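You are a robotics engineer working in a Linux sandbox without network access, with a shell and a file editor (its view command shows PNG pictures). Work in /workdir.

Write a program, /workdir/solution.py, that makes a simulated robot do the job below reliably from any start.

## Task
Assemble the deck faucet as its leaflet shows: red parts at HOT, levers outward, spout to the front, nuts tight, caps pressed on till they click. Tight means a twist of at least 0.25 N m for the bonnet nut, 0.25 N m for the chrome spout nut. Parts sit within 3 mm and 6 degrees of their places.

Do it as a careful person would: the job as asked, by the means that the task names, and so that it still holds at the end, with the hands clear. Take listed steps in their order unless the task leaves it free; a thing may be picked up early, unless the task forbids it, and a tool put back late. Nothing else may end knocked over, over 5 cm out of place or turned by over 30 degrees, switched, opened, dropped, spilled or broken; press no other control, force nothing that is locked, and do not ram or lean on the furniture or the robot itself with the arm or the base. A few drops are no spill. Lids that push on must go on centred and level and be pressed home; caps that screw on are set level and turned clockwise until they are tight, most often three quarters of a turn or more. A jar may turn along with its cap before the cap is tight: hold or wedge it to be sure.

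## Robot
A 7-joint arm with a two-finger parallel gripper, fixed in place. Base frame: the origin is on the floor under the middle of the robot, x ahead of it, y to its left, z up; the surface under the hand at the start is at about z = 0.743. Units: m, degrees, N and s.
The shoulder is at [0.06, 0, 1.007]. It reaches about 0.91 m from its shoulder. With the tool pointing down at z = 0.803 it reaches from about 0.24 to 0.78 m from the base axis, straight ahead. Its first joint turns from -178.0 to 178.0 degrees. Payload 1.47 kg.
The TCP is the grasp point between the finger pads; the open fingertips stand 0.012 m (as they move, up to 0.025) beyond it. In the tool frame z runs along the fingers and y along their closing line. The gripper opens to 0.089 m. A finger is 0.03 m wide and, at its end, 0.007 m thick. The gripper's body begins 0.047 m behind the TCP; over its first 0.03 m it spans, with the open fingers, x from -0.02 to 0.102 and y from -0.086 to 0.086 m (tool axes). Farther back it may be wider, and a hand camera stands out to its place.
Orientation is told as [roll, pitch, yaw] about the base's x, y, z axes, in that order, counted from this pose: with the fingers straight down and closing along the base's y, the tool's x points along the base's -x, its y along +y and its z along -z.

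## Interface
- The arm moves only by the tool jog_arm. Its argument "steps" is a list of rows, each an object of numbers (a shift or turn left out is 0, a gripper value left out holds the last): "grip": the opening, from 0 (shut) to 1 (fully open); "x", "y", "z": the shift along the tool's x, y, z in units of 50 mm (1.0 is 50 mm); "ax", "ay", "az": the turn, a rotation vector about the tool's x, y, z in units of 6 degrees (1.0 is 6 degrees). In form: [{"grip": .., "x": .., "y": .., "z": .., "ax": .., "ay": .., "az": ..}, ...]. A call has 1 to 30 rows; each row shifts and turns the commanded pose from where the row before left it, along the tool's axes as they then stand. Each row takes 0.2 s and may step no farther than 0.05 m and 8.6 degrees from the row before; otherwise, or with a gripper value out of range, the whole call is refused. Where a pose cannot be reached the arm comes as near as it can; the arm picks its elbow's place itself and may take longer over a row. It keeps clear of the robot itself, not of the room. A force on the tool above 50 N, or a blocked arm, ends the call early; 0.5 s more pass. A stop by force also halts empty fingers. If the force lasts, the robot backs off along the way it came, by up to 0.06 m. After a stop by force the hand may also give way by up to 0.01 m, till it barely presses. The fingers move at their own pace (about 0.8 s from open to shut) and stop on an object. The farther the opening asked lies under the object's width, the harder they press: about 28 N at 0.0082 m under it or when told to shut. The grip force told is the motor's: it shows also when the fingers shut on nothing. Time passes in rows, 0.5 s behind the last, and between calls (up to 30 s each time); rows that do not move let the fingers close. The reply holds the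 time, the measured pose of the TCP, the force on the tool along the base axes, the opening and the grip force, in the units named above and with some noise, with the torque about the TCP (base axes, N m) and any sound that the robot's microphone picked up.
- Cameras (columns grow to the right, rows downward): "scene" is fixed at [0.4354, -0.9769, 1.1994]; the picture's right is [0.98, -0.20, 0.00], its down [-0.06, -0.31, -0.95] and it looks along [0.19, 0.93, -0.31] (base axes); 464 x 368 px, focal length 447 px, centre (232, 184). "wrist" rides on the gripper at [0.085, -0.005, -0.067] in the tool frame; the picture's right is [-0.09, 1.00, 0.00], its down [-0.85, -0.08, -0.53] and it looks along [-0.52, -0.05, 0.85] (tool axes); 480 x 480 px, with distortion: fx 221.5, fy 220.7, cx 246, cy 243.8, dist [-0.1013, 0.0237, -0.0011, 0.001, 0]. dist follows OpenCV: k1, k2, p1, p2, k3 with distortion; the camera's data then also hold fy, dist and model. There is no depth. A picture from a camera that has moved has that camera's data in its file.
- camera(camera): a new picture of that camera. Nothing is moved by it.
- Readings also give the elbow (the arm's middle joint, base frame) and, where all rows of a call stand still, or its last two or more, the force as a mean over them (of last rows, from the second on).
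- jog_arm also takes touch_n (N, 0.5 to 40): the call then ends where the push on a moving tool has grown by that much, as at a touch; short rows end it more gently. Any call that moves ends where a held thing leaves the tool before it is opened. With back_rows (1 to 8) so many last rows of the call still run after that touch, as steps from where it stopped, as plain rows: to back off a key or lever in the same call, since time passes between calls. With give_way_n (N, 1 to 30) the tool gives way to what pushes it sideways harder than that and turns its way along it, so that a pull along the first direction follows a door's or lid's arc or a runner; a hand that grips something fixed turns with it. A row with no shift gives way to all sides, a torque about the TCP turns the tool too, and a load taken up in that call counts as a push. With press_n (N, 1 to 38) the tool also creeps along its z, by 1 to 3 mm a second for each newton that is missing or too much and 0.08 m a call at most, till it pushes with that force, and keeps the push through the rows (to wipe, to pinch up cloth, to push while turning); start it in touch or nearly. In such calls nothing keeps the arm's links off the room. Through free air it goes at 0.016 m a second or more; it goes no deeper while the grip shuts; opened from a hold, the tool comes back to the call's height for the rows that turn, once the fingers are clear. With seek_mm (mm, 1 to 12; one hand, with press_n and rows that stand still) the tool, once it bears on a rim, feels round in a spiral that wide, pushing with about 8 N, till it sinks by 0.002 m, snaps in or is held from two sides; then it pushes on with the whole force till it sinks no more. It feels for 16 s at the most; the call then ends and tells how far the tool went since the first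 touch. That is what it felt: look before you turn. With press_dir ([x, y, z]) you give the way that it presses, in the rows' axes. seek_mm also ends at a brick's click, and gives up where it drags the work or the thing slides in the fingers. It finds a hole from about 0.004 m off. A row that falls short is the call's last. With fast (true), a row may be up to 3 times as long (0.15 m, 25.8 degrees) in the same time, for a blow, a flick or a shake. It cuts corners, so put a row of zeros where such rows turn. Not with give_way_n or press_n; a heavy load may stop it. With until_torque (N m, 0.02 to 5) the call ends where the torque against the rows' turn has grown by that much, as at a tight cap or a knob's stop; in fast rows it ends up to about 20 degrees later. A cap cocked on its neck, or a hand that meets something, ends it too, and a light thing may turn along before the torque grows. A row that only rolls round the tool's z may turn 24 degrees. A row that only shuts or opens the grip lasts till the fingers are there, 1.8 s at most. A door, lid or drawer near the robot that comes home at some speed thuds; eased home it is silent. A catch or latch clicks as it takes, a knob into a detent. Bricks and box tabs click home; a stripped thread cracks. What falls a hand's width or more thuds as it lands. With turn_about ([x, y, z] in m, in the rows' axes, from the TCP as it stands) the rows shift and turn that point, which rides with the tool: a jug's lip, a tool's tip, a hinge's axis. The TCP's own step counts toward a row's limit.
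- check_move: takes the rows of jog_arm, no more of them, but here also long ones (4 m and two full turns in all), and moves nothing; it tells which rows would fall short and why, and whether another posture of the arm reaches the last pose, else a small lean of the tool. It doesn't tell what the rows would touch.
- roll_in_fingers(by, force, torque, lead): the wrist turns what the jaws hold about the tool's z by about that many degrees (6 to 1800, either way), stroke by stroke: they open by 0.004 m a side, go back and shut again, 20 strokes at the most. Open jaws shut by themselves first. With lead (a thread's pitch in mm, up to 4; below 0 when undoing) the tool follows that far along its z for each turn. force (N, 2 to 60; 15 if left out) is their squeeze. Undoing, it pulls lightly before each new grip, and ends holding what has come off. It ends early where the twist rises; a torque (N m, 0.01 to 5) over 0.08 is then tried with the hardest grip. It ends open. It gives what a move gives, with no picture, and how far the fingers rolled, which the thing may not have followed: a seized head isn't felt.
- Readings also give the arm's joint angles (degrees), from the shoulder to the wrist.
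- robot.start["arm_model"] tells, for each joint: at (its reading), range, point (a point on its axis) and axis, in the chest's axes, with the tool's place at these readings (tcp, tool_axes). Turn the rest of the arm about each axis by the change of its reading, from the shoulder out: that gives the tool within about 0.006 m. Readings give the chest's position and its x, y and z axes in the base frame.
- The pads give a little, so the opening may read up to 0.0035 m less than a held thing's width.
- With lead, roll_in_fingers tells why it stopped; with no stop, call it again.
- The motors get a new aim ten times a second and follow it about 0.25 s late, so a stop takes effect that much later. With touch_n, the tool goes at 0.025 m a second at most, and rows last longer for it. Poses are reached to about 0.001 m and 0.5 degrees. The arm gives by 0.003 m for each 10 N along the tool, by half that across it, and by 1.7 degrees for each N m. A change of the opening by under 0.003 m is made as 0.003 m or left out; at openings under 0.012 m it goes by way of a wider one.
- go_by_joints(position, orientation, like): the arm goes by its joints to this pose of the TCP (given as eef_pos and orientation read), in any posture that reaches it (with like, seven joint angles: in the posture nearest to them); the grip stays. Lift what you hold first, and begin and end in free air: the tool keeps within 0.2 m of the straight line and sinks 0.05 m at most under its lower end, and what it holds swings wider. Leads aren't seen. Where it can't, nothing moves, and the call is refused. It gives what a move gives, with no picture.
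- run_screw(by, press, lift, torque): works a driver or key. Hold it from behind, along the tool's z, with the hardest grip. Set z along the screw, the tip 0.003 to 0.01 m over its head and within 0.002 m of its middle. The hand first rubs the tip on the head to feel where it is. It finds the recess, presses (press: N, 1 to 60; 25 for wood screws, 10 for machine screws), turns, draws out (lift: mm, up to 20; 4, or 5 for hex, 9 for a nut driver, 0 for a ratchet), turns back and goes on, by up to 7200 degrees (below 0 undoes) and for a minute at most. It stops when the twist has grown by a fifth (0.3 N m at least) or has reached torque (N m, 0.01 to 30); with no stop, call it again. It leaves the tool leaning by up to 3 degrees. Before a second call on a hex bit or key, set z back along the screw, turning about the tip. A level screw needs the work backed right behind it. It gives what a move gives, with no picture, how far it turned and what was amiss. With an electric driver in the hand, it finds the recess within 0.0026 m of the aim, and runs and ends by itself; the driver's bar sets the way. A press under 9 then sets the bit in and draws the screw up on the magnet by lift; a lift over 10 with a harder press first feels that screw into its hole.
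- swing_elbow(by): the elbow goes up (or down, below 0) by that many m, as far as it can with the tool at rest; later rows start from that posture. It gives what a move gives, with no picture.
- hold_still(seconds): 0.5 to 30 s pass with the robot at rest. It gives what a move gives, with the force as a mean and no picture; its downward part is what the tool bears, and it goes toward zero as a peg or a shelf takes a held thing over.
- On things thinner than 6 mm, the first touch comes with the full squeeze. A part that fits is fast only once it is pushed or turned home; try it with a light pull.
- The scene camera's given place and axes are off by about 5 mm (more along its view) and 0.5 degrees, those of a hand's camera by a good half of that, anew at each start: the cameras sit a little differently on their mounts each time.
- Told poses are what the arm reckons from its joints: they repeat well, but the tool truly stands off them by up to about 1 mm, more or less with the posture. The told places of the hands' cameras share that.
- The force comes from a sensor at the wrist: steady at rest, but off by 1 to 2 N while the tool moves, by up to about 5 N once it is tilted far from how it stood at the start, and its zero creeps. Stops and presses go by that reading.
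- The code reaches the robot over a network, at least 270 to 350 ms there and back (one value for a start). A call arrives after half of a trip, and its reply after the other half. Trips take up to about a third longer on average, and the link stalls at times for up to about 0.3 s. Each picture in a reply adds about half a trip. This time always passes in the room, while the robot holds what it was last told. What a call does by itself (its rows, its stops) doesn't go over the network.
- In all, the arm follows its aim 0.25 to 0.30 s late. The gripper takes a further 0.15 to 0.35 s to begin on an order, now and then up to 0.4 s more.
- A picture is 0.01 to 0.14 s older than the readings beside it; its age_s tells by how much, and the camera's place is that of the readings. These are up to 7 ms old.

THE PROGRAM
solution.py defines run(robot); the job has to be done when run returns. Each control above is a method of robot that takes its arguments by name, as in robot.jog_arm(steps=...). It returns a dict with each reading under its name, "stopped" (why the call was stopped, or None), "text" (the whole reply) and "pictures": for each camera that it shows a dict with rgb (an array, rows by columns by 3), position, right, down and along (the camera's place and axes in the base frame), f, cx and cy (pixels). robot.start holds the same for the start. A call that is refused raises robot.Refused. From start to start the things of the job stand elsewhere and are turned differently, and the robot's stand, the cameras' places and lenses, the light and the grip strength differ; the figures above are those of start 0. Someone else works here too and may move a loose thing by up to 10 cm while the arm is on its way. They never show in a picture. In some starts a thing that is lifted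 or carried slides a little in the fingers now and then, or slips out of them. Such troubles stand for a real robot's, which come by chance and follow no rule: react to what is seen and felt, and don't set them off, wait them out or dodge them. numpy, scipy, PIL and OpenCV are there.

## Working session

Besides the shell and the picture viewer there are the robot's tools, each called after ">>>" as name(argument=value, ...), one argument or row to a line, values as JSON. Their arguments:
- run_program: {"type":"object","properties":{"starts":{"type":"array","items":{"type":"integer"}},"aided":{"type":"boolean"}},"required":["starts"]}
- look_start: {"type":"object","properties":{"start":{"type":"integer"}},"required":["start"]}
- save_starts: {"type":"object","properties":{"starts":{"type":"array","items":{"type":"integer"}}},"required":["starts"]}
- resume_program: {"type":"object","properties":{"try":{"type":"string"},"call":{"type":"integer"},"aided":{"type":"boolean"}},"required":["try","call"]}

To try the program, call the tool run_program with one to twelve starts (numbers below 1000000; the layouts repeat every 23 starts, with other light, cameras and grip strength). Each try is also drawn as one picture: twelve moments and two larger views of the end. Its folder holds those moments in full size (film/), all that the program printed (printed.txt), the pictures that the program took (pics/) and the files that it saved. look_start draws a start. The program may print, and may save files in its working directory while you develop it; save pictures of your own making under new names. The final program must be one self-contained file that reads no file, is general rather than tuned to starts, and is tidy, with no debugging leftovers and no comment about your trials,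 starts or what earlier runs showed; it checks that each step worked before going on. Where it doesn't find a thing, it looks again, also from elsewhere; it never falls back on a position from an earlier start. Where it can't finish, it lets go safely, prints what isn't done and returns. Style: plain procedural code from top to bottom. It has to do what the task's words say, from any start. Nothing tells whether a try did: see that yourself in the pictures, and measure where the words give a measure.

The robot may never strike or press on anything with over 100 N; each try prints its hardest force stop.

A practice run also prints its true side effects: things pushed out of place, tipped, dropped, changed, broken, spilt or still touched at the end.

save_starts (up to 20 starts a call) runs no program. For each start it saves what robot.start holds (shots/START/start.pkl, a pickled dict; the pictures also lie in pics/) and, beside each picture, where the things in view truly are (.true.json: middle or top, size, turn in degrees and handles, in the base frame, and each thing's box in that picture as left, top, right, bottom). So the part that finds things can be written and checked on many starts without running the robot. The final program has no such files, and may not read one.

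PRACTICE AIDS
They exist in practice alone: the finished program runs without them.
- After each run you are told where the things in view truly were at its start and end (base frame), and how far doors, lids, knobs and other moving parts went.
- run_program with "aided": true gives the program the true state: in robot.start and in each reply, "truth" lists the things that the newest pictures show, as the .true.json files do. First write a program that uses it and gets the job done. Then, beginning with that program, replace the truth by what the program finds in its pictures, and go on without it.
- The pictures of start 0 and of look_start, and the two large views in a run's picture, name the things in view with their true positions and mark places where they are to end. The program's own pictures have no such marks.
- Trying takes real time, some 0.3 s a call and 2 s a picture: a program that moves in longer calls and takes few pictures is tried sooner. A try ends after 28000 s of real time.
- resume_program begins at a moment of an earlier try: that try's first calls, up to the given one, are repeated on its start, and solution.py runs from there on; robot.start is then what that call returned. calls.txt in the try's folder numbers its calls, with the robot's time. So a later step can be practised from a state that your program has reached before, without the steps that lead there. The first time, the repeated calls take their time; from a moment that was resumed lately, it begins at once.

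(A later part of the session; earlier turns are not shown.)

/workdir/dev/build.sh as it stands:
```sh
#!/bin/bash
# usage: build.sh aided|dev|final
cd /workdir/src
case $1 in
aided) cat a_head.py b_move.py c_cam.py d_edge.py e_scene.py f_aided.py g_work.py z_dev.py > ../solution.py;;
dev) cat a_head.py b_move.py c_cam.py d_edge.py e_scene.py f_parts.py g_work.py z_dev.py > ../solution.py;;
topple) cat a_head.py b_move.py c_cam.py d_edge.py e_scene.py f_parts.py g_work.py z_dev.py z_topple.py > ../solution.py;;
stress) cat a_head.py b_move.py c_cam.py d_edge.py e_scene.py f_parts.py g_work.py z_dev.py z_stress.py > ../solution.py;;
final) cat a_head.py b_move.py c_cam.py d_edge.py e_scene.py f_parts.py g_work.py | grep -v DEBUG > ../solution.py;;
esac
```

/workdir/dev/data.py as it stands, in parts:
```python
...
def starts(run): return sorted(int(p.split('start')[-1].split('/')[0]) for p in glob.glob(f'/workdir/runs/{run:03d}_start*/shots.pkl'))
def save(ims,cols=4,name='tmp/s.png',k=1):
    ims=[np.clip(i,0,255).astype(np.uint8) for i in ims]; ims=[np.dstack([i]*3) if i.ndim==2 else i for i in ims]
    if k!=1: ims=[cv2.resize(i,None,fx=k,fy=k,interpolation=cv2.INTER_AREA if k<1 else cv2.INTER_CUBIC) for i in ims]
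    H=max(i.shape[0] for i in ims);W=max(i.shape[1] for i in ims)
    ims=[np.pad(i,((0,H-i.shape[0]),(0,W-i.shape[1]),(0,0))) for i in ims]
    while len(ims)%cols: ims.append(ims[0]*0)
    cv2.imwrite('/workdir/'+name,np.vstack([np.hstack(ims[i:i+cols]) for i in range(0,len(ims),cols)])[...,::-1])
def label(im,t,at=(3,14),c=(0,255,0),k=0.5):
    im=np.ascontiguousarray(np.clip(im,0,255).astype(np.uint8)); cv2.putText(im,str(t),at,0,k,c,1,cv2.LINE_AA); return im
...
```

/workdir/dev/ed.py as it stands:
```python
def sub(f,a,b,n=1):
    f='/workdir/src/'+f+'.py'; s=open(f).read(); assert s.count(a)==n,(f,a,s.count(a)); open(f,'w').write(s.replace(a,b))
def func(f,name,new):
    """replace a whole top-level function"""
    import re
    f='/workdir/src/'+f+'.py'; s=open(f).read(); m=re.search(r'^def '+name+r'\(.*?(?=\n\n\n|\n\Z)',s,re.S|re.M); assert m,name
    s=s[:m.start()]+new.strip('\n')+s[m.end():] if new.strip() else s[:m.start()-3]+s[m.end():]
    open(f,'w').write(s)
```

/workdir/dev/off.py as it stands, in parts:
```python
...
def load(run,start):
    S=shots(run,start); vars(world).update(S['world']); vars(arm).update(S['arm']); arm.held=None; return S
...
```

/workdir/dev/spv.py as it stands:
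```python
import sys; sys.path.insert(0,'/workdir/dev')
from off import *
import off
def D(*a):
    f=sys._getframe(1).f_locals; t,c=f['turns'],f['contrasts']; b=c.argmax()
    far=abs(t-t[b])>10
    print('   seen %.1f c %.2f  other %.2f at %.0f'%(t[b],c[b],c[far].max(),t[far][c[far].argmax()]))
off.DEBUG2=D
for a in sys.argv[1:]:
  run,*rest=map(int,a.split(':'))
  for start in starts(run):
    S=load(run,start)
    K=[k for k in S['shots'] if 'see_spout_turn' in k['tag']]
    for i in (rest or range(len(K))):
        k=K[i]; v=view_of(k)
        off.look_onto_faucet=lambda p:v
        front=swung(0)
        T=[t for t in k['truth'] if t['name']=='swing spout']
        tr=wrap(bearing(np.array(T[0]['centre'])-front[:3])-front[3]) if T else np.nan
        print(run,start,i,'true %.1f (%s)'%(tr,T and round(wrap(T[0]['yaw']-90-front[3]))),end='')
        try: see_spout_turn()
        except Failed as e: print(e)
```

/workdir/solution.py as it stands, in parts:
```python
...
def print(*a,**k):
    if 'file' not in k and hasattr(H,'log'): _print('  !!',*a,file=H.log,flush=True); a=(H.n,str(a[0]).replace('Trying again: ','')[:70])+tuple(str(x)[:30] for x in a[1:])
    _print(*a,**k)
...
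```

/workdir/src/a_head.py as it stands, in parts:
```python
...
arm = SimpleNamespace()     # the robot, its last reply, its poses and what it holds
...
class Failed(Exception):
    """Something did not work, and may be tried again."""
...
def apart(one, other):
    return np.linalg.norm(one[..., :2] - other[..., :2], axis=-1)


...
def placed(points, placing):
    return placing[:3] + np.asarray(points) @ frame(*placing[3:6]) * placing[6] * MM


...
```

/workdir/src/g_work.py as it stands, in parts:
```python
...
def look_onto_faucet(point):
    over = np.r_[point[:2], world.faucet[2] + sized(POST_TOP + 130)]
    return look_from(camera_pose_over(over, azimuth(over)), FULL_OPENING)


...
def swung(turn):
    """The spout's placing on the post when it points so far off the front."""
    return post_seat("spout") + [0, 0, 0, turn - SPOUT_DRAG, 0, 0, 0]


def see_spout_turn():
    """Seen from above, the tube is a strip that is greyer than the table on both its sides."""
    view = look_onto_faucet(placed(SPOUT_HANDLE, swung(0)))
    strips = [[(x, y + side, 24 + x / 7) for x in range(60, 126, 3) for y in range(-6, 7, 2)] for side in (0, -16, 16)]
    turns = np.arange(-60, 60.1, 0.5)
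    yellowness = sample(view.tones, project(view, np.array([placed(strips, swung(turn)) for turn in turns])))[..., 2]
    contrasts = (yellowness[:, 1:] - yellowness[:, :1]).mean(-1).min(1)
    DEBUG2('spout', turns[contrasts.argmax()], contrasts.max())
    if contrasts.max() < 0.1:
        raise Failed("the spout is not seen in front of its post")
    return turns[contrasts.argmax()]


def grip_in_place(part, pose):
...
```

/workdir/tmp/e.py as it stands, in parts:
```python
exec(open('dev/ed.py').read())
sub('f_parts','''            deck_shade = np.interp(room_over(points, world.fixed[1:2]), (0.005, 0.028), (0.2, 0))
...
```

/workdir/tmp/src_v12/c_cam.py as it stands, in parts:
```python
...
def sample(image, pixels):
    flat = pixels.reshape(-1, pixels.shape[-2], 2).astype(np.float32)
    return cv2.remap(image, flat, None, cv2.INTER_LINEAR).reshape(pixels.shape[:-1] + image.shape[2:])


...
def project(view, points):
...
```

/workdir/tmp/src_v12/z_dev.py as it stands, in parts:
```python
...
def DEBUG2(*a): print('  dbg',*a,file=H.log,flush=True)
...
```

```bash
cd /workdir && grep  "aim_spout\|dbg spout" runs/088_start318/log.txt | sed 's/ TRUE.*//' | cut -c1-200 | sed -n 3,40p
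```

```text
99 1362.7 aim_spout/see_spout_turn/look_onto_faucet/look_from/travel None [0.4978, -0.0552, 0.9726] [0.2, -0.1, 173.2] F [0.5, 0.6, -0.5] Tz 0.01 o 0.0889  
100 aim_spout/see_spout_turn/look_onto_faucet/look_from picture 18
  dbg spout -21.5 0.35977423
101 1366.2 aim_spout/work_spout_nut/grip_in_place/travel spout nut [0.6639, -0.0675, 0.9562] [-0.1, -0.2, 128.7] F [0.3, 0.8, -0.4] Tz 0.01 o 0.05 
102 1370.7 aim_spout/work_spout_nut/grip_in_place/feel_towards spout nut [0.6636, -0.0666, 0.9073] [-0.1, -0.2, 128.7] F [0.3, 0.6, -0.4] Tz 0.01 o 0.05 
103 1372.6 aim_spout/work_spout_nut/grip_in_place/set_grip spout nut [0.6633, -0.067, 0.9076] [0.0, -0.2, 128.7] F [-0.2, 0.2, -0.3] Tz 0.18 o 0.0364 
104 1376.6 aim_spout/work_spout_nut/turn_hand None [0.6635, -0.0676, 0.9079] [-0.2, 0.1, -141.0] F [-2.8, 0.3, 2.0] Tz 0.01 o 0.0364  
105 1378.7 aim_spout/work_spout_nut/leave_in_place/set_grip spout nut [0.6635, -0.0676, 0.9079] [-0.2, 0.1, -140.9] F [0.3, 0.7, -0.5] Tz 0.01 o 0.05 
106 1380.2 aim_spout/work_spout_nut/leave_in_place/move spout nut [0.6638, -0.0669, 0.9572] [-0.2, 0.1, -141.4] F [0.4, 0.8, -0.7] Tz 0.01 o 0.05 
107 1383.3 aim_spout/swing_spout/see_spout_turn/look_onto_faucet/look_from/travel None [0.4979, -0.0544, 0.9725] [0.1, 0.3, 172.9] F [0.5, 0.7, -0.7] Tz 0.01 o 0.0889  
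108 aim_spout/swing_spout/see_spout_turn/look_onto_faucet/look_from picture 19
  dbg spout -21.5 0.35829103
109 1386.5 aim_spout/swing_spout/grip_in_place/travel False [0.5957, -0.0393, 0.9292] [-0.1, -0.1, 157.8] F [0.3, 0.6, -0.4] Tz 0.01 o 0.0367 
110 1390.9 aim_spout/swing_spout/grip_in_place/feel_towards False [0.5949, -0.0396, 0.8801] [-0.1, -0.1, 157.8] F [0.4, 0.8, -0.5] Tz 0.01 o 0.0367 
111 1392.8 aim_spout/swing_spout/grip_in_place/set_grip False [0.595, -0.0396, 0.8803] [-0.1, 0.1, 157.8] F [0.3, 0.7, -0.4] Tz 0.0 o 0.0169 
112 1398.5 aim_spout/swing_spout None [0.5901, -0.0675, 0.8804] [-0.1, -0.2, -179.3] F [-1.8, -0.2, -0.4] Tz -0.07 o 0.0169  
113 1400.2 aim_spout/swing_spout/leave_in_place/set_grip False [0.5901, -0.0674, 0.8804] [-0.1, -0.2, -179.3] F [0.2, 1.1, -0.5] Tz 0.0 o 0.0371 
114 1401.6 aim_spout/swing_spout/leave_in_place/move False [0.5901, -0.0674, 0.9304] [-0.1, -0.1, -179.3] F [0.4, 0.9, -0.4] Tz 0.0 o 0.0371 
115 1405.7 aim_spout/work_spout_nut/grip_in_place/travel spout nut [0.6643, -0.0664, 0.9567] [-0.1, 0.0, -96.4] F [0.1, 0.8, -0.5] Tz 0.01 o 0.05 
116 1410.2 aim_spout/work_spout_nut/grip_in_place/feel_towards spout nut [0.6638, -0.0662, 0.9074] [-0.1, 0.0, -96.4] F [0.3, 0.7, -0.3] Tz 0.0 o 0.05 
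117 1412.1 aim_spout/work_spout_nut/grip_in_place/set_grip spout nut [0.6637, -0.0661, 0.9077] [-0.1, 0.0, -96.4] F [-0.9, 0.8, 0.8] Tz -0.03 o 0.0374 
118 1414.5 aim_spout/work_spout_nut/screw_down/turn_hand spout nut [0.6642, -0.067, 0.9076] [0.2, -0.1, 177.8] F [-0.8, 0.2, 0.0] Tz -0.04 o 0.0367 stopped in row 6: the torque grew by the amount aske
119 1416.7 aim_spout/work_spout_nut/screw_down/turn_hand spout nut [0.6643, -0.0672, 0.9076] [0.2, -0.1, 161.7] F [0.6, 1.3, -0.4] Tz -0.29 o 0.0364 stopped in row 7: the torque grew by the amount ask
120 1418.4 aim_spout/work_spout_nut/leave_in_place/set_grip spout nut [0.6642, -0.0672, 0.9076] [0.2, -0.1, 162.4] F [0.3, 0.7, -0.5] Tz 0.01 o 0.05 
121 1419.8 aim_spout/work_spout_nut/leave_in_place/move spout nut [0.6644, -0.0672, 0.9578] [0.2, -0.1, 162.4] F [0.3, 0.7, -0.6] Tz 0.01 o 0.05 
122 1422.5 aim_spout/see_spout_turn/look_onto_faucet/look_from/travel None [0.4978, -0.0558, 0.972] [-0.1, 0.1, 173.0] F [0.3, 0.7, -0.4] Tz 0.0 o 0.0889  
123 aim_spout/see_spout_turn/look_onto_faucet/look_from picture 20
  dbg spout 0.5 0.34399927
```

>>> resume_program(
  try="070_start133",
  call=537,
  aided=true,
)

```text
start 133: the program ran to its end; ended at 1579 s after 131 calls; force stops 0; side effects: none; picture: runs/090_start133/film.png
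truly, at the start (base frame, m): rubber valve seat middle [0.537, 0.368, 0.748], turned -104.0 degrees; red valve cartridge middle [0.593, 0.451, 0.766], turned -45.0 degrees; chrome valve cover middle [0.693, 0.331, 0.756], turned -90.0 degrees; faucet lever middle [0.631, 0.549, 0.748], turned -30.0 degrees; white bearing ring middle [0.595, 0.169, 0.744], turned -69.0 degrees; rubber valve seat middle [0.596, -0.121, 0.748], turned -96.0 degrees; blue valve cartridge middle [0.72, -0.042, 0.766], turned -90.0 degrees; chrome valve cover middle [0.814, -0.144, 0.756], turned -40.0 degrees; faucet lever middle [0.6, -0.318, 0.748], turned 42.0 degrees; white bearing ring middle [0.675, -0.052, 0.744], turned -50.0 degrees; swing spout middle [0.541, 0.109, 0.774], turned 8.0 degrees; bonnet nut middle [0.617, 0.363, 0.748], turned -77.0 degrees; red index button middle [0.546, -0.208, 0.747], turned -91.0 degrees; bonnet nut middle [0.676, -0.206, 0.748], turned -58.0 degrees; blue index button middle [0.603, 0.277, 0.747], turned -59.0 degrees; chrome spout nut middle [0.65, 0.468, 0.746], turned -70.0 degrees
truly, at the end (base frame, m): chrome valve cover middle [0.649, 0.216, 0.83], turned -107.0 degrees; faucet lever middle [0.644, 0.24, 0.853], turned 97.0 degrees; white bearing ring middle [0.66, 0.123, 0.826], turned -80.0 degrees; chrome valve cover middle [0.674, 0.03, 0.83], turned -71.0 degrees; faucet lever middle [0.676, 0.006, 0.853], turned -82.0 degrees; white bearing ring middle [0.661, 0.123, 0.865], turned -41.0 degrees; swing spout middle [0.6, 0.114, 0.851], turned -82.0 degrees; red index button middle [0.648, 0.216, 0.867], turned -61.0 degrees; blue index button middle [0.673, 0.03, 0.867], turned -78.0 degrees; chrome spout nut middle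 [0.66, 0.123, 0.874], turned -24.0 degrees; black dome cap middle [0.66, 0.123, 0.888], turned -34.0 degrees; faucet leaflet middle [0.895, 0.117, 0.863], turned -86.0 degrees
33 ERR 0
```

>>> resume_program(
  try="036_start70",
  call=451,
  aided=true,
)

```text
start 70: the program ran to its end; ended at 1501 s after 157 calls; force stops 0; side effects: none; picture: runs/091_start70/film.png
truly, at the start (base frame, m): rubber valve seat middle [0.524, -0.353, 0.747], turned -82.0 degrees; red valve cartridge middle [0.726, 0.041, 0.765], turned -71.0 degrees; chrome valve cover middle [0.676, -0.041, 0.755], turned -103.0 degrees; faucet lever middle [0.672, 0.115, 0.747], turned 2.0 degrees; white bearing ring middle [0.51, -0.007, 0.744], turned -71.0 degrees; rubber valve seat middle [0.436, -0.347, 0.747], turned -137.0 degrees; blue valve cartridge middle [0.616, -0.41, 0.765], turned -174.0 degrees; chrome valve cover middle [0.527, -0.474, 0.755], turned -107.0 degrees; faucet lever middle [0.604, -0.635, 0.747], turned -27.0 degrees; white bearing ring middle [0.463, -0.125, 0.744], turned -113.0 degrees; swing spout middle [0.513, -0.198, 0.774], turned -15.0 degrees; red index button middle [0.403, -0.415, 0.746], turned -95.0 degrees; bonnet nut middle [0.569, -0.419, 0.747], turned -110.0 degrees; blue index button middle [0.558, 0.024, 0.746], turned -78.0 degrees; chrome spout nut middle [0.817, 0.032, 0.745], turned -77.0 degrees; black dome cap middle [0.675, -0.453, 0.747], turned -111.0 degrees
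truly, at the end (base frame, m): chrome valve cover middle [0.654, -0.137, 0.83], turned -112.0 degrees; faucet lever middle [0.66, -0.113, 0.855], turned 74.0 degrees; white bearing ring middle [0.629, -0.231, 0.866], turned -68.0 degrees; chrome valve cover middle [0.604, -0.325, 0.83], turned -78.0 degrees; faucet lever middle [0.597, -0.349, 0.855], turned -105.0 degrees; white bearing ring middle [0.628, -0.231, 0.826], turned -115.0 degrees; swing spout middle [0.567, -0.216, 0.853], turned -104.0 degrees; red index button middle [0.654, -0.137, 0.869], turned -61.0 degrees; blue index button middle [0.603, -0.325, 0.869], turned -98.0 degrees; chrome spout nut middle [0.628, -0.231, 0.876], turned -20.0 degrees; black dome cap middle [0.628, -0.231, 0.89], turned -91.0 degrees; faucet leaflet middle [0.849, -0.259, 0.87], turned -106.0 degrees
33 ERR -20
110 the spout points 20 degrees off the front.
```

>>> resume_program(
  try="070_start320",
  call=408,
  aided=true,
)

```text
start 320: the program ran to its end; ended at 1385 s after 186 calls; force stops 0; side effects: none; picture: runs/092_start320/film.png
truly, at the start (base frame, m): rubber valve seat middle [0.448, -0.016, 0.744], turned -83.0 degrees; red valve cartridge middle [0.691, -0.329, 0.763], turned -44.0 degrees; chrome valve cover middle [0.668, 0.033, 0.752], turned -96.0 degrees; faucet lever middle [0.818, 0.165, 0.744], turned -44.0 degrees; white bearing ring middle [0.51, -0.066, 0.74], turned -113.0 degrees; rubber valve seat middle [0.474, -0.281, 0.744], turned -88.0 degrees; blue valve cartridge middle [0.665, 0.126, 0.763], turned 179.0 degrees; chrome valve cover middle [0.554, -0.425, 0.752], turned -125.0 degrees; faucet lever middle [0.626, -0.578, 0.744], turned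 11.0 degrees; white bearing ring middle [0.429, -0.272, 0.74], turned -103.0 degrees; swing spout middle [0.512, -0.177, 0.771], turned -18.0 degrees; bonnet nut middle [0.77, 0.055, 0.744], turned -132.0 degrees; red index button middle [0.405, -0.496, 0.743], turned -93.0 degrees; bonnet nut middle [0.541, -0.521, 0.744], turned -82.0 degrees; blue index button middle [0.604, 0.142, 0.743], turned -88.0 degrees; chrome spout nut middle [0.657, -0.028, 0.742], turned -84.0 degrees
truly, at the end (base frame, m): chrome valve cover middle [0.657, -0.111, 0.828], turned -111.0 degrees; faucet lever middle [0.662, -0.086, 0.853], turned 77.0 degrees; white bearing ring middle [0.634, -0.208, 0.824], turned -74.0 degrees; chrome valve cover middle [0.613, -0.305, 0.828], turned -94.0 degrees; faucet lever middle [0.606, -0.33, 0.853], turned -103.0 degrees; white bearing ring middle [0.635, -0.208, 0.865], turned -75.0 degrees; swing spout middle [0.571, -0.194, 0.851], turned -102.0 degrees; red index button middle [0.656, -0.111, 0.868], turned -51.0 degrees; blue index button middle [0.612, -0.305, 0.868], turned -114.0 degrees; chrome spout nut middle [0.634, -0.208, 0.875], turned 170.0 degrees; black dome cap middle [0.634, -0.208, 0.89], turned -77.0 degrees; faucet leaflet middle [0.867, -0.288, 0.876], turned -105.0 degrees
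33 ERR -6
110 the spout points 6 degrees off the front.
137 the cap is no longer where it was.
140 the cap is not where it was.
```

>>> resume_program(
  try="070_start324",
  call=451,
  aided=true,
)

```text
start 324: the program ran to its end; ended at 1466 s after 163 calls; force stops 0; side effects: none; picture: runs/093_start324/film.png
truly, at the start (base frame, m): rubber valve seat middle [0.749, -0.226, 0.739], turned 74.0 degrees; red valve cartridge middle [0.676, -0.301, 0.759], turned 122.0 degrees; chrome valve cover middle [0.598, -0.237, 0.748], turned 84.0 degrees; faucet lever middle [0.618, -0.429, 0.739], turned 159.0 degrees; white bearing ring middle [0.814, -0.204, 0.735], turned 101.0 degrees; rubber valve seat middle [0.697, 0.106, 0.739], turned 90.0 degrees; blue valve cartridge middle [0.545, 0.083, 0.759], turned 35.0 degrees; chrome valve cover middle [0.57, 0.283, 0.748], turned 79.0 degrees; faucet lever middle [0.433, 0.322, 0.739], turned 175.0 degrees; white bearing ring middle [0.771, 0.127, 0.735], turned 111.0 degrees; swing spout middle [0.763, -0.005, 0.769], turned -171.0 degrees; bonnet nut middle [0.671, -0.213, 0.738], turned 100.0 degrees; red index button middle [0.559, 0.164, 0.737], turned 87.0 degrees; bonnet nut middle [0.634, 0.205, 0.738], turned 80.0 degrees; blue index button middle [0.771, -0.348, 0.737], turned 98.0 degrees; chrome spout nut middle [0.716, 0.308, 0.737], turned 92.0 degrees
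truly, at the end (base frame, m): chrome valve cover middle [0.661, -0.13, 0.826], turned 94.0 degrees; faucet lever middle [0.665, -0.157, 0.853], turned -82.0 degrees; white bearing ring middle [0.644, -0.02, 0.867], turned 91.0 degrees; chrome valve cover middle [0.629, 0.087, 0.826], turned 59.0 degrees; faucet lever middle [0.624, 0.116, 0.853], turned 98.0 degrees; white bearing ring middle [0.645, -0.02, 0.821], turned 109.0 degrees; swing spout middle [0.714, -0.008, 0.851], turned 100.0 degrees; red index button middle [0.661, -0.129, 0.869], turned 92.0 degrees; blue index button middle [0.628, 0.088, 0.87], turned 134.0 degrees; chrome spout nut middle [0.644, -0.021, 0.878], turned 40.0 degrees; black dome cap middle [0.644, -0.021, 0.894], turned 167.0 degrees; faucet leaflet middle [0.412, -0.04, 0.871], turned 96.0 degrees
33 ERR 35
113 the spout points 34 degrees off the front.
```

```bash
cd /workdir && python3 dev/spv.py 88 89 90 91 92 93; cat > tmp/v.py <<'E'
import sys; sys.path.insert(0,'/workdir/dev')
from off import *
ims=[]
for run in range(88,94):
  for s in starts(run):
    S=load(run,s); K=[k for k in S['shots'] if 'see_spout_turn' in k['tag']]
    ims.append(label(K[-1]['pic']['rgb'].copy(),s))
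save(ims,3)
E
python3 tmp/v.py
```

```text
88 318 0 true -22.8 (-23)   seen -21.5 c 0.36  other 0.10 at 22
88 318 1 true -22.8 (-23)   seen -21.5 c 0.36  other 0.10 at 22
88 318 2 true 0.4 (0)   seen 0.5 c 0.34  other 0.07 at 23
89 319 0 true 12.9 (13)   seen 12.0 c 0.22  other 0.04 at -60
89 319 1 true 12.9 (13)   seen 12.5 c 0.22  other 0.04 at -60
89 319 2 true 1.0 (1)   seen 1.0 c 0.28  other 0.06 at 24
90 133 0 true -0.2 (1)   seen 0.5 c 0.18  other 0.06 at 21
91 70 0 true -18.7 (-19)   seen -19.5 c 0.20  other 0.06 at 22
91 70 1 true -18.7 (-19)   seen -19.0 c 0.20  other 0.06 at 22
91 70 2 true 1.3 (1)   seen 1.0 c 0.20  other 0.06 at 22
92 320 0 true -5.3 (-6)   seen -6.0 c 0.17  other 0.05 at 22
92 320 1 true -5.3 (-6)   seen -6.0 c 0.17  other 0.05 at 22
92 320 2 true 0.3 (1)   seen 0.0 c 0.16  other 0.04 at 22
93 324 0 true 34.0 (33)   seen 34.0 c 0.18  other 0.02 at -59
93 324 1 true 34.0 (33)   seen 34.0 c 0.18  other 0.02 at -58
93 324 2 true 2.3 (1)   seen 2.0 c 0.17  other 0.06 at 25
```

View /workdir/tmp/s.png

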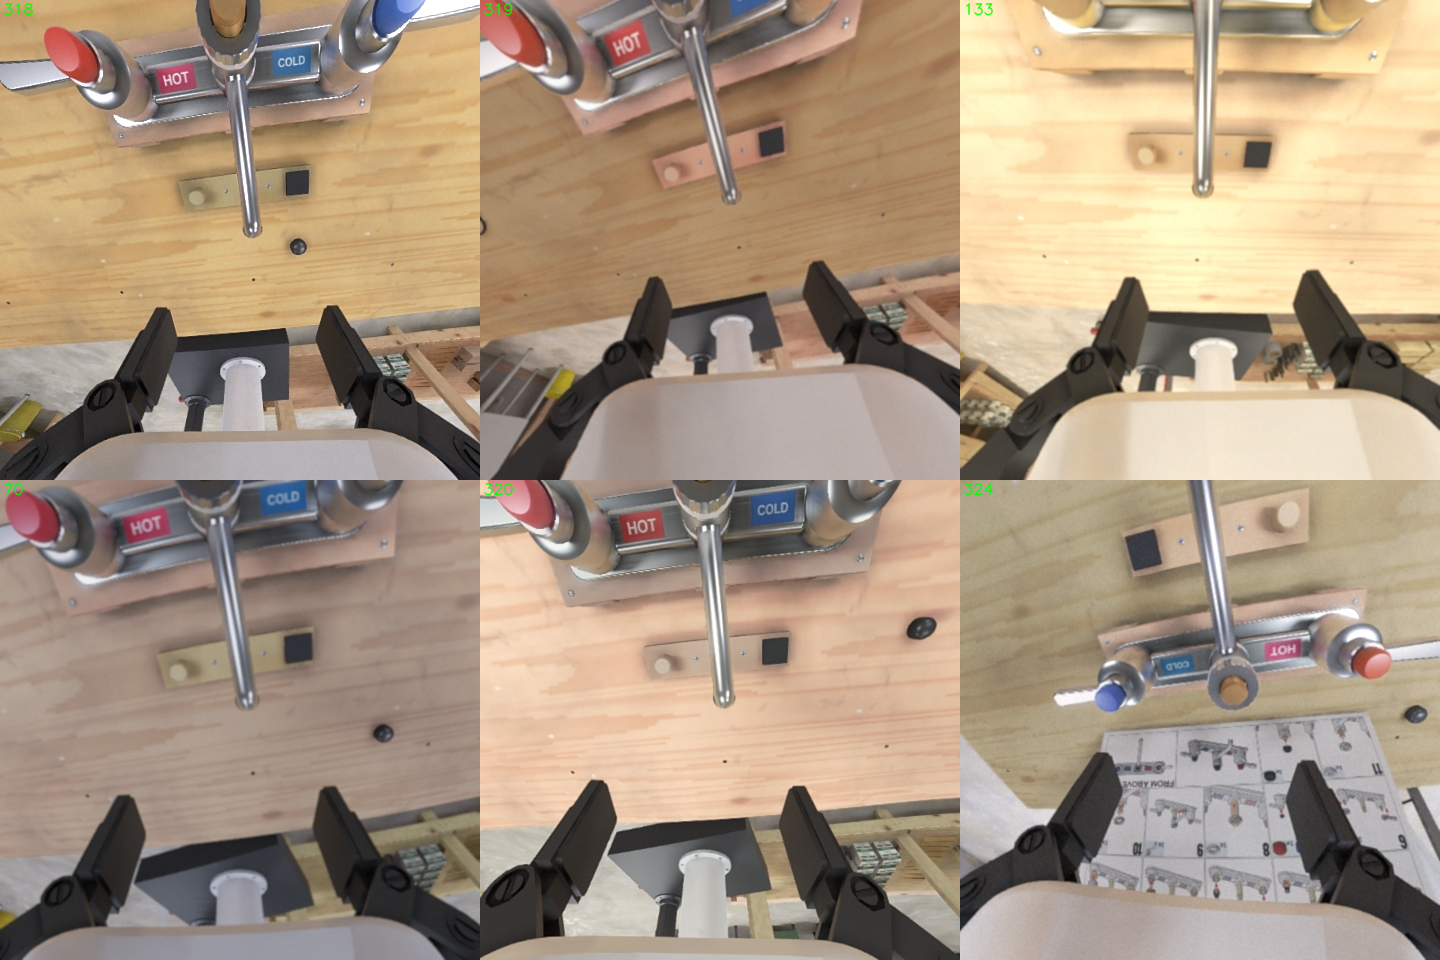

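```bash
cd /workdir && python3 - <<'E'
exec(open('dev/ed.py').read())
func('g_work','see_spout_turn','''
def see_spout_turn():
    """Seen from above, the tube is a strip that is greyer than the table on both its sides."""
    strips = [[[(x, y + side, 24 + x / 7) for y in range(-6, 7, 2)] for x in range(60, 126, 3)] for side in (0, -16, 16)]
    view = look_onto_faucet(max(placed(strips[0], swung(0)).mean(1), key=lambda point: apart(point, arm.shoulder)))
    turns = np.arange(-60, 60.1, 0.5)
    yellowness = sample(view.tones, project(view, np.array([placed(strips, swung(turn)) for turn in turns])))[..., 2]
    contrasts = np.median((yellowness[:, 1:] - yellowness[:, :1]).mean(-1), axis=-1).min(1)
    DEBUG2('spout', turns[contrasts.argmax()], contrasts.max())
    if contrasts.max() < 0.06:
        raise Failed("the spout is not seen in front of its post")
    return turns[contrasts.argmax()]
''')
sub('g_work','''    strips = [[[(x, y + side, 24 + x / 7) for y in range(-6, 7, 2)] for x in range(60, 126, 3)] for side in (0, -16, 16)]
''','''    strips = [[[(x, y + side, 24 + x / 7) for y in range(-6, 7, 2)] for x in range(60, 126, 3)]
              for side in (0, -16, 16)]
''')
E
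python3 dev/spv.py 86:0:2 87:0:2 88:0:2 89:0:2 90 91:0:2 92:0:2 93:0:2
```

```text
86 318 0 true -41.7 (-42)   seen -40.5 c 0.35  other 0.03 at 20
86 318 2 true -41.7 (-43)   seen -40.5 c 0.35  other 0.03 at 21
87 319 0 true 12.9 (13)   seen 12.0 c 0.31  other 0.03 at -60
87 319 2 true 7.8 (8)   seen 8.0 c 0.30  other 0.03 at -60
88 318 0 true -22.8 (-23)   seen -21.5 c 0.38  other 0.03 at 20
88 318 2 true 0.4 (0)   seen 0.5 c 0.36  other 0.03 at -58
89 319 0 true 12.9 (13)   seen 12.5 c 0.32  other 0.03 at -60
89 319 2 true 1.0 (1)   seen 1.0 c 0.31  other 0.03 at -60
90 133 0 true -0.2 (1)   seen 0.5 c 0.18  other 0.01 at 22
91 70 0 true -18.7 (-19)   seen -19.0 c 0.19  other 0.01 at -56
91 70 2 true 1.3 (1)   seen 0.5 c 0.18  other 0.01 at -56
92 320 0 true -5.3 (-6)   seen -6.0 c 0.18  other 0.02 at -60
92 320 2 true 0.3 (1)   seen 0.0 c 0.18  other 0.02 at -60
93 324 0 true 34.0 (33)   seen 33.5 c 0.25  other 0.02 at -56
93 324 2 true 2.3 (1)   seen 2.0 c 0.20  other 0.02 at -56
```

```bash
cd /workdir && dev/build.sh final && python3 -c "import solution" && awk 'length>120{print FILENAME": "FNR}' solution.py; python3 -m pyflakes solution.py 2>/dev/null; python3 - <<'E'
import re,ast
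s=open('/workdir/solution.py').read(); t=ast.parse(s)
names=[n.name for n in t.body if isinstance(n,(ast.FunctionDef,ast.ClassDef))]+[x.id for n in t.body if isinstance(n,ast.Assign) for tt in n.targets for x in ast.walk(tt) if isinstance(x,ast.Name)]
print('unused',[n for n in names if len(re.findall(r'\b'+n+r'\b',s))<2], 'dups',[n for n in set(names) if names.count(n)>1])
E
diff tmp/final_5.py solution.py; cp solution.py tmp/final_6.py; rm -rf tmp/src_v13; cp -r src tmp/src_v13; wc -l solution.py
```

```text
unused [] dups []
64a65
> SPOUT_HANDLE = (70.0, 0, 18.0)   # where the fingertips take it to swing it
1459a1461,1465
> def look_onto_faucet(point):
>     over = np.r_[point[:2], world.faucet[2] + sized(POST_TOP + 130)]
>     return look_from(camera_pose_over(over, azimuth(over)), FULL_OPENING)
> 
> 
1462,1463d1467
<     over = np.r_[part.placing[:2], world.faucet[2] + sized(POST_TOP + 130)]
<     view = look_from(camera_pose_over(over, azimuth(over)), FULL_OPENING)
1465c1469
<     brightness, _, yellowness = median_tones([view], top) - world.paper
---
>     brightness, _, yellowness = median_tones([look_onto_faucet(part.placing)], top) - world.paper
1478c1482
< def screw_down(part, seat):
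---
> def screw_down(part, seat, turned=0):
1482c1486
<     top = np.r_[seat[:2], arm.at[2]]
---
>     top = placed(part.grip, seat) + (fingertip(sized(part.width)) + MM) * UP   # above what lies under the nut
1486c1490
<     arm.held, turned = None, 0
---
>     arm.held = None
1535a1540,1607
> def post_seat(name):
>     return seat_of(*next(step for step in STEPS if step[0] == name))
> 
> 
> def swung(turn):
>     """The spout's placing on the post when it points so far off the front."""
>     return post_seat("spout") + [0, 0, 0, turn - SPOUT_DRAG, 0, 0, 0]
> 
> 
> def see_spout_turn():
>     """Seen from above, the tube is a strip that is greyer than the table on both its sides."""
>     strips = [[[(x, y + side, 24 + x / 7) for y in range(-6, 7, 2)] for x in range(60, 126, 3)]
>               for side in (0, -16, 16)]
>     view = look_onto_faucet(max(placed(strips[0], swung(0)).mean(1), key=lambda point: apart(point, arm.shoulder)))
>     turns = np.arange(-60, 60.1, 0.5)
>     yellowness = sample(view.tones, project(view, np.array([placed(strips, swung(turn)) for turn in turns])))[..., 2]
>     contrasts = np.median((yellowness[:, 1:] - yellowness[:, :1]).mean(-1), axis=-1).min(1)
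>     if contrasts.max() < 0.06:
>         raise Failed("the spout is not seen in front of its post")
>     return turns[contrasts.argmax()]
> 
> 
> def grip_in_place(part, pose):
>     travel(raised(pose, 0.05), opening_for(part))
>     if feel_towards(pose, 3 * MM):
>         raise Failed(f"the fingers met something over the {part.name}")
>     set_grip(0)
> 
> 
> def leave_in_place(part):
>     set_grip(opening_for(part))
>     move(raised(arm.pose, 0.05))
> 
> 
> def swing_spout():
>     spout, turn = new_part("spout"), see_spout_turn()
>     yaw = azimuth(world.faucet) + wrap(world.faucet[3] - azimuth(world.faucet), 180)
>     arc = [make_pose(placed(SPOUT_HANDLE, swung(angle)) + fingertip(sized(spout.width)) * UP, yaw + angle)
>            for angle in np.linspace(turn, SPOUT_DRAG, int(abs(turn)) + 2)]
>     grip_in_place(spout, arc[0])
>     jog([row for pose in arc for row in rows_to(pose)] + [STILL], touch_n=10)
>     leave_in_place(spout)
> 
> 
> def work_spout_nut(tighten):
>     """Ease the nut that clamps the spout by a quarter turn, or tighten it again."""
>     seat, (pitch, length) = post_seat("spout nut"), THREADS["spout nut"]
>     nut = new_part("spout nut", raised(seat, MM - sized(length)))
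>     grip_in_place(nut, grasp_pose(nut, azimuth(seat) + (90 if tighten else -45), 0, 0))
>     worked = screw_down(nut, seat, 360 * length / pitch) if tighten else not turn_hand(-90, 6, 1.0)[1]
>     leave_in_place(nut)
>     if not worked:
>         raise Stuck(f"the spout nut could not be {'tightened again' if tighten else 'eased'}")
> 
> 
> def aim_spout():
>     """The spout may have been swung since it was set on."""
>     for _ in range(4):
>         turn = persist(see_spout_turn)
>         if abs(turn) < 4:
>             return
>         print(f"Trying again: the spout points {abs(turn):.0f} degrees off the front.")
>         persist(work_spout_nut, False)
>         persist(swing_spout)
>         persist(work_spout_nut, True)
>     raise Stuck("the spout does not stay at the front")
> 
> 
1570a1643,1644
>             if step[0] == "spout nut":
>                 aim_spout()
1650 solution.py
```

>>> run_program(
  starts=[607,608,609,610,611,612,613,622],
)

```text
start 607: the program ran to its end; ended at 1585 s after 677 calls; force stops 0; side effects: none; picture: runs/094_start607/film.png
truly, at the start (base frame, m): rubber valve seat middle [0.577, -0.027, 0.757], turned -153.0 degrees; red valve cartridge middle [0.626, 0.132, 0.776], turned -71.0 degrees; chrome valve cover middle [0.671, -0.029, 0.765], turned -109.0 degrees; faucet lever middle [0.829, 0.119, 0.757], turned -35.0 degrees; white bearing ring middle [0.437, -0.129, 0.753], turned -80.0 degrees; rubber valve seat middle [0.57, -0.371, 0.757], turned -125.0 degrees; blue valve cartridge middle [0.544, -0.439, 0.776], turned -139.0 degrees; chrome valve cover middle [0.679, -0.539, 0.765], turned -135.0 degrees; faucet lever middle [0.456, -0.562, 0.757], turned -9.0 degrees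; white bearing ring middle [0.381, -0.314, 0.753], turned -133.0 degrees; swing spout middle [0.489, -0.204, 0.782], turned -19.0 degrees; bonnet nut middle [0.449, 0.018, 0.757], turned -112.0 degrees; red index button middle [0.429, -0.435, 0.756], turned -94.0 degrees; bonnet nut middle [0.503, -0.515, 0.757], turned -112.0 degrees; blue index button middle [0.679, 0.035, 0.756], turned -72.0 degrees; chrome spout nut middle [0.776, 0.066, 0.755], turned -109.0 degrees
truly, at the end (base frame, m): chrome valve cover middle [0.637, -0.109, 0.841], turned -119.0 degrees; faucet lever middle [0.643, -0.084, 0.866], turned 76.0 degrees; white bearing ring middle [0.615, -0.206, 0.837], turned -76.0 degrees; chrome valve cover middle [0.594, -0.302, 0.841], turned -108.0 degrees; faucet lever middle [0.588, -0.328, 0.866], turned -103.0 degrees; white bearing ring middle [0.616, -0.206, 0.878], turned -103.0 degrees; swing spout middle [0.553, -0.192, 0.864], turned -103.0 degrees; red index button middle [0.637, -0.109, 0.88], turned -59.0 degrees; blue index button middle [0.594, -0.303, 0.88], turned -85.0 degrees; chrome spout nut middle [0.615, -0.206, 0.887], turned -143.0 degrees; black dome cap middle [0.615, -0.206, 0.902], turned -26.0 degrees; faucet leaflet middle [0.855, -0.272, 0.89], turned -103.0 degrees
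Trying again: the lever is no longer where it was.
Trying again: the lever is not where it was.
Trying again: the red cartridge slipped out of the fingers.
Trying again: the lever slipped out of the fingers.

start 608: the program ran to its end; ended at 1362 s after 573 calls; force stops 0; side effects: none; picture: runs/094_start608/film.png
truly, at the start (base frame, m): rubber valve seat middle [0.661, 0.217, 0.747], turned -112.0 degrees; red valve cartridge middle [0.614, -0.265, 0.767], turned -92.0 degrees; chrome valve cover middle [0.631, 0.108, 0.755], turned -106.0 degrees; faucet lever middle [0.552, 0.289, 0.747], turned 27.0 degrees; white bearing ring middle [0.482, 0.069, 0.743], turned -91.0 degrees; rubber valve seat middle [0.562, -0.298, 0.747], turned -80.0 degrees; blue valve cartridge middle [0.684, 0.262, 0.767], turned -115.0 degrees; chrome valve cover middle [0.741, -0.347, 0.755], turned -87.0 degrees; faucet lever middle [0.779, -0.433, 0.747], turned 9.0 degrees; white bearing ring middle [0.526, -0.267, 0.743], turned -66.0 degrees; swing spout middle [0.532, -0.07, 0.776], turned 2.0 degrees; bonnet nut middle [0.601, 0.196, 0.746], turned -59.0 degrees; red index button middle [0.582, -0.41, 0.745], turned -108.0 degrees; bonnet nut middle [0.651, -0.405, 0.746], turned -101.0 degrees; blue index button middle [0.533, 0.234, 0.745], turned -128.0 degrees; chrome spout nut middle [0.779, 0.254, 0.745], turned -87.0 degrees
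truly, at the end (base frame, m): chrome valve cover middle [0.649, 0.041, 0.833], turned -113.0 degrees; faucet lever middle [0.647, 0.068, 0.86], turned 92.0 degrees; white bearing ring middle [0.653, -0.067, 0.829], turned -98.0 degrees; chrome valve cover middle [0.657, -0.175, 0.833], turned -61.0 degrees; faucet lever middle [0.658, -0.202, 0.86], turned -88.0 degrees; white bearing ring middle [0.653, -0.067, 0.873], turned -39.0 degrees; swing spout middle [0.583, -0.07, 0.858], turned -88.0 degrees; red index button middle [0.648, 0.041, 0.876], turned -69.0 degrees; blue index button middle [0.656, -0.175, 0.876], turned -157.0 degrees; chrome spout nut middle [0.652, -0.067, 0.884], turned 159.0 degrees; black dome cap middle [0.652, -0.067, 0.9], turned -65.0 degrees; faucet leaflet middle [0.887, -0.061, 0.882], turned -91.0 degrees
Trying again: the spout nut slipped out of the fingers.
Trying again: the cover slipped out of the fingers.

start 609: the program ran to its end; ended at 1185 s after 507 calls; force stops 0; side effects: none; picture: runs/094_start609/film.png
truly, at the start (base frame, m): rubber valve seat middle [0.457, 0.034, 0.745], turned -96.0 degrees; red valve cartridge middle [0.654, -0.341, 0.764], turned -75.0 degrees; chrome valve cover middle [0.749, 0.131, 0.753], turned -83.0 degrees; faucet lever middle [0.685, 0.271, 0.745], turned -1.0 degrees; white bearing ring middle [0.519, -0.012, 0.741], turned -102.0 degrees; rubber valve seat middle [0.588, -0.366, 0.745], turned -89.0 degrees; blue valve cartridge middle [0.637, 0.221, 0.764], turned -180.0 degrees; chrome valve cover middle [0.771, -0.421, 0.753], turned -121.0 degrees; faucet lever middle [0.596, -0.504, 0.745], turned -14.0 degrees; white bearing ring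 middle [0.562, 0.057, 0.741], turned -103.0 degrees; swing spout middle [0.559, -0.119, 0.773], turned -3.0 degrees; bonnet nut middle [0.68, 0.109, 0.745], turned -102.0 degrees; red index button middle [0.487, -0.335, 0.744], turned -121.0 degrees; bonnet nut middle [0.659, -0.412, 0.745], turned -90.0 degrees; blue index button middle [0.481, -0.216, 0.744], turned -105.0 degrees; chrome spout nut middle [0.779, 0.202, 0.743], turned -83.0 degrees
truly, at the end (base frame, m): chrome valve cover middle [0.683, -0.024, 0.829], turned -99.0 degrees; faucet lever middle [0.684, 0.002, 0.855], turned 87.0 degrees; white bearing ring middle [0.678, -0.127, 0.825], turned -92.0 degrees; chrome valve cover middle [0.674, -0.227, 0.829], turned -92.0 degrees; faucet lever middle [0.673, -0.254, 0.855], turned -93.0 degrees; white bearing ring middle [0.679, -0.126, 0.867], turned -114.0 degrees; swing spout middle [0.612, -0.124, 0.853], turned -92.0 degrees; red index button middle [0.683, -0.024, 0.87], turned -81.0 degrees; blue index button middle [0.674, -0.228, 0.87], turned -79.0 degrees; chrome spout nut middle [0.678, -0.126, 0.877], turned 21.0 degrees; black dome cap middle [0.678, -0.126, 0.892], turned -49.0 degrees; faucet leaflet middle [0.91, -0.13, 0.87], turned -93.0 degrees

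start 610: the program ran to its end; ended at 1545 s after 605 calls; force stops 0; side effects: none; picture: runs/094_start610/film.png
truly, at the start (base frame, m): rubber valve seat middle [0.551, -0.112, 0.758], turned -127.0 degrees; red valve cartridge middle [0.441, -0.556, 0.778], turned -112.0 degrees; chrome valve cover middle [0.645, -0.173, 0.767], turned -151.0 degrees; faucet lever middle [0.796, -0.136, 0.758], turned -54.0 degrees; white bearing ring middle [0.554, -0.212, 0.754], turned -159.0 degrees; rubber valve seat middle [0.397, -0.529, 0.758], turned -88.0 degrees; blue valve cartridge middle [0.719, -0.118, 0.778], turned -168.0 degrees; chrome valve cover middle [0.412, -0.748, 0.767], turned -103.0 degrees; faucet lever middle [0.246, -0.681, 0.758], turned -4.0 degrees; white bearing ring middle [0.327, -0.302, 0.754], turned -168.0 degrees; swing spout middle [0.431, -0.34, 0.787], turned -31.0 degrees; bonnet nut middle [0.671, -0.3, 0.758], turned -117.0 degrees; red index button middle [0.307, -0.588, 0.756], turned -110.0 degrees; bonnet nut middle [0.368, -0.654, 0.758], turned -96.0 degrees; blue index button middle [0.51, -0.178, 0.756], turned -136.0 degrees; chrome spout nut middle [0.808, -0.3, 0.756], turned -114.0 degrees
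truly, at the end (base frame, m): chrome valve cover middle [0.589, -0.313, 0.844], turned -166.0 degrees; faucet lever middle [0.603, -0.289, 0.871], turned 58.0 degrees; white bearing ring middle [0.533, -0.405, 0.84], turned 98.0 degrees; chrome valve cover middle [0.478, -0.496, 0.844], turned -70.0 degrees; faucet lever middle [0.463, -0.519, 0.871], turned -121.0 degrees; white bearing ring middle [0.533, -0.405, 0.884], turned -145.0 degrees; swing spout middle [0.473, -0.369, 0.869], turned -121.0 degrees; red index button middle [0.589, -0.313, 0.887], turned -74.0 degrees; blue index button middle [0.477, -0.496, 0.887], turned -147.0 degrees; chrome spout nut middle [0.533, -0.404, 0.895], turned 160.0 degrees; black dome cap middle [0.533, -0.404, 0.91], turned -100.0 degrees; faucet leaflet middle [0.7, -0.581, 0.887], turned -121.0 degrees
Trying again: the cap is no longer where it was.
Trying again: the cap is not where it was.
Trying again: the spout did not go home at the post.
Trying again: the spout did not go home at the post.

start 611: the program ran to its end; ended at 1180 s after 500 calls; force stops 0; side effects: none; picture: runs/094_start611/film.png
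truly, at the start (base frame, m): rubber valve seat middle [0.543, -0.271, 0.746], turned -73.0 degrees; red valve cartridge middle [0.583, -0.357, 0.766], turned -83.0 degrees; chrome valve cover middle [0.719, -0.001, 0.755], turned -82.0 degrees; faucet lever middle [0.597, 0.248, 0.746], turned -4.0 degrees; white bearing ring middle [0.423, -0.1, 0.742], turned -107.0 degrees; rubber valve seat middle [0.638, 0.036, 0.746], turned -87.0 degrees; blue valve cartridge middle [0.507, 0.127, 0.766], turned -88.0 degrees; chrome valve cover middle [0.735, -0.46, 0.755], turned -112.0 degrees; faucet lever middle [0.54, -0.501, 0.746], turned 10.0 degrees; white bearing ring middle [0.466, -0.326, 0.742], turned -88.0 degrees; swing spout middle [0.504, -0.136, 0.775], turned -3.0 degrees; bonnet nut middle [0.368, -0.274, 0.746], turned -94.0 degrees; red index button middle [0.412, -0.351, 0.745], turned -66.0 degrees; bonnet nut middle [0.602, -0.444, 0.746], turned -93.0 degrees; blue index button middle [0.641, 0.164, 0.745], turned -69.0 degrees; chrome spout nut middle [0.801, 0.114, 0.744], turned -97.0 degrees
truly, at the end (base frame, m): chrome valve cover middle [0.629, -0.04, 0.831], turned -122.0 degrees; faucet lever middle [0.63, -0.012, 0.858], turned 87.0 degrees; white bearing ring middle [0.623, -0.144, 0.827], turned -90.0 degrees; chrome valve cover middle [0.619, -0.249, 0.831], turned -81.0 degrees; faucet lever middle [0.617, -0.275, 0.858], turned -93.0 degrees; white bearing ring middle [0.624, -0.144, 0.871], turned -54.0 degrees; swing spout middle [0.556, -0.142, 0.856], turned -92.0 degrees; red index button middle [0.628, -0.039, 0.873], turned -25.0 degrees; blue index button middle [0.618, -0.249, 0.873], turned -85.0 degrees; chrome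 spout nut middle [0.623, -0.144, 0.881], turned 32.0 degrees; black dome cap middle [0.623, -0.144, 0.896], turned -102.0 degrees; faucet leaflet middle [0.855, -0.194, 0.877], turned -92.0 degrees

start 612: the program ran to its end; ended at 1182 s after 511 calls; force stops 0; side effects: none; picture: runs/094_start612/film.png
truly, at the start (base frame, m): rubber valve seat middle [0.496, -0.211, 0.754], turned -151.0 degrees; red valve cartridge middle [0.604, -0.265, 0.771], turned -85.0 degrees; chrome valve cover middle [0.681, -0.301, 0.761], turned -131.0 degrees; faucet lever middle [0.697, -0.12, 0.754], turned -35.0 degrees; white bearing ring middle [0.504, -0.298, 0.75], turned -145.0 degrees; rubber valve seat middle [0.325, -0.667, 0.754], turned -110.0 degrees; chrome valve cover middle [0.388, -0.749, 0.761], turned -153.0 degrees; faucet lever middle [0.27, -0.807, 0.754], turned -42.0 degrees; white bearing ring middle [0.288, -0.499, 0.75], turned -154.0 degrees; swing spout middle [0.4, -0.403, 0.779], turned -36.0 degrees; bonnet nut middle [0.631, -0.404, 0.753], turned -94.0 degrees; red index button middle [0.255, -0.634, 0.752], turned -96.0 degrees; bonnet nut middle [0.227, -0.593, 0.753], turned -115.0 degrees; blue index button middle [0.53, -0.224, 0.752], turned -89.0 degrees; chrome spout nut middle [0.636, -0.186, 0.752], turned -117.0 degrees; black dome cap middle [0.365, -0.654, 0.754], turned -117.0 degrees
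truly, at the end (base frame, m): chrome valve cover middle [0.552, -0.398, 0.835], turned -141.0 degrees; faucet lever middle [0.565, -0.378, 0.859], turned 54.0 degrees; white bearing ring middle [0.496, -0.474, 0.831], turned -168.0 degrees; chrome valve cover middle [0.442, -0.552, 0.835], turned -120.0 degrees; faucet lever middle [0.427, -0.571, 0.859], turned -126.0 degrees; white bearing ring middle [0.496, -0.475, 0.87], turned -125.0 degrees; swing spout middle [0.446, -0.44, 0.857], turned -125.0 degrees; red index button middle [0.551, -0.398, 0.873], turned -56.0 degrees; blue index button middle [0.441, -0.551, 0.873], turned -111.0 degrees; chrome spout nut middle [0.496, -0.475, 0.88], turned 121.0 degrees; black dome cap middle [0.496, -0.475, 0.893], turned -87.0 degrees

start 613: the program ran to its end; ended at 1269 s after 526 calls; force stops 0; side effects: none; picture: runs/094_start613/film.png
truly, at the start (base frame, m): rubber valve seat middle [0.532, 0.231, 0.755], turned -102.0 degrees; red valve cartridge middle [0.701, 0.352, 0.774], turned -44.0 degrees; chrome valve cover middle [0.685, 0.203, 0.763], turned -52.0 degrees; faucet lever middle [0.727, 0.395, 0.755], turned -20.0 degrees; white bearing ring middle [0.471, 0.101, 0.751], turned -79.0 degrees; blue valve cartridge middle [0.639, -0.182, 0.774], turned -87.0 degrees; chrome valve cover middle [0.789, -0.301, 0.763], turned -59.0 degrees; faucet lever middle [0.639, -0.403, 0.755], turned 46.0 degrees; white bearing ring middle [0.583, -0.16, 0.751], turned -68.0 degrees; swing spout middle [0.559, -0.004, 0.782], turned 12.0 degrees; bonnet nut middle [0.585, 0.18, 0.755], turned -92.0 degrees; red index button middle [0.499, -0.152, 0.754], turned -111.0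 degrees; bonnet nut middle [0.715, -0.29, 0.755], turned -96.0 degrees; blue index button middle [0.571, 0.314, 0.754], turned -106.0 degrees; chrome spout nut middle [0.638, -0.281, 0.753], turned -103.0 degrees; black dome cap middle [0.825, 0.301, 0.755], turned -86.0 degrees
truly, at the end (base frame, m): chrome valve cover middle [0.661, 0.108, 0.838], turned -64.0 degrees; faucet lever middle [0.659, 0.133, 0.863], turned 95.0 degrees; white bearing ring middle [0.674, 0.009, 0.875], turned -86.0 degrees; chrome valve cover middle [0.687, -0.089, 0.838], turned -30.0 degrees; faucet lever middle [0.689, -0.114, 0.863], turned -83.0 degrees; white bearing ring middle [0.674, 0.009, 0.834], turned -42.0 degrees; swing spout middle [0.61, 0.001, 0.861], turned -83.0 degrees; red index button middle [0.661, 0.108, 0.878], turned -85.0 degrees; blue index button middle [0.686, -0.089, 0.878], turned -131.0 degrees; chrome spout nut middle [0.674, 0.009, 0.885], turned 15.0 degrees; black dome cap middle [0.674, 0.009, 0.9], turned -98.0 degrees

start 622: the program ran to its end; ended at 1517 s after 624 calls; force stops 0; side effects: none; picture: runs/094_start622/film.png
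truly, at the start (base frame, m): rubber valve seat middle [0.524, -0.353, 0.747], turned -82.0 degrees; red valve cartridge middle [0.726, 0.041, 0.765], turned -71.0 degrees; chrome valve cover middle [0.676, -0.041, 0.755], turned -103.0 degrees; faucet lever middle [0.672, 0.115, 0.747], turned 2.0 degrees; white bearing ring middle [0.51, -0.007, 0.744], turned -71.0 degrees; rubber valve seat middle [0.436, -0.347, 0.747], turned -137.0 degrees; blue valve cartridge middle [0.616, -0.41, 0.765], turned -174.0 degrees; chrome valve cover middle [0.527, -0.474, 0.755], turned -107.0 degrees; faucet lever middle [0.604, -0.635, 0.747], turned -27.0 degrees; white bearing ring middle [0.463, -0.125, 0.744], turned -113.0 degrees; swing spout middle [0.513, -0.198, 0.774], turned -15.0 degrees; red index button middle [0.403, -0.415, 0.746], turned -95.0 degrees; bonnet nut middle [0.569, -0.419, 0.747], turned -110.0 degrees; blue index button middle [0.558, 0.024, 0.746], turned -78.0 degrees; chrome spout nut middle [0.817, 0.032, 0.745], turned -77.0 degrees; black dome cap middle [0.675, -0.453, 0.747], turned -111.0 degrees
truly, at the end (base frame, m): chrome valve cover middle [0.654, -0.137, 0.83], turned -131.0 degrees; faucet lever middle [0.66, -0.113, 0.855], turned 75.0 degrees; white bearing ring middle [0.629, -0.231, 0.866], turned -89.0 degrees; chrome valve cover middle [0.604, -0.326, 0.83], turned -77.0 degrees; faucet lever middle [0.597, -0.349, 0.855], turned -105.0 degrees; white bearing ring middle [0.628, -0.231, 0.826], turned -116.0 degrees; swing spout middle [0.567, -0.215, 0.852], turned -105.0 degrees; red index button middle [0.654, -0.137, 0.869], turned -57.0 degrees; blue index button middle [0.604, -0.325, 0.869], turned -97.0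 degrees; chrome spout nut middle [0.628, -0.231, 0.876], turned -25.0 degrees; black dome cap middle [0.628, -0.231, 0.89], turned -92.0 degrees; faucet leaflet middle [0.849, -0.259, 0.87], turned -106.0 degrees
Trying again: the bonnet nut slipped out of the fingers.
Trying again: the blue cartridge slipped out of the fingers.
```

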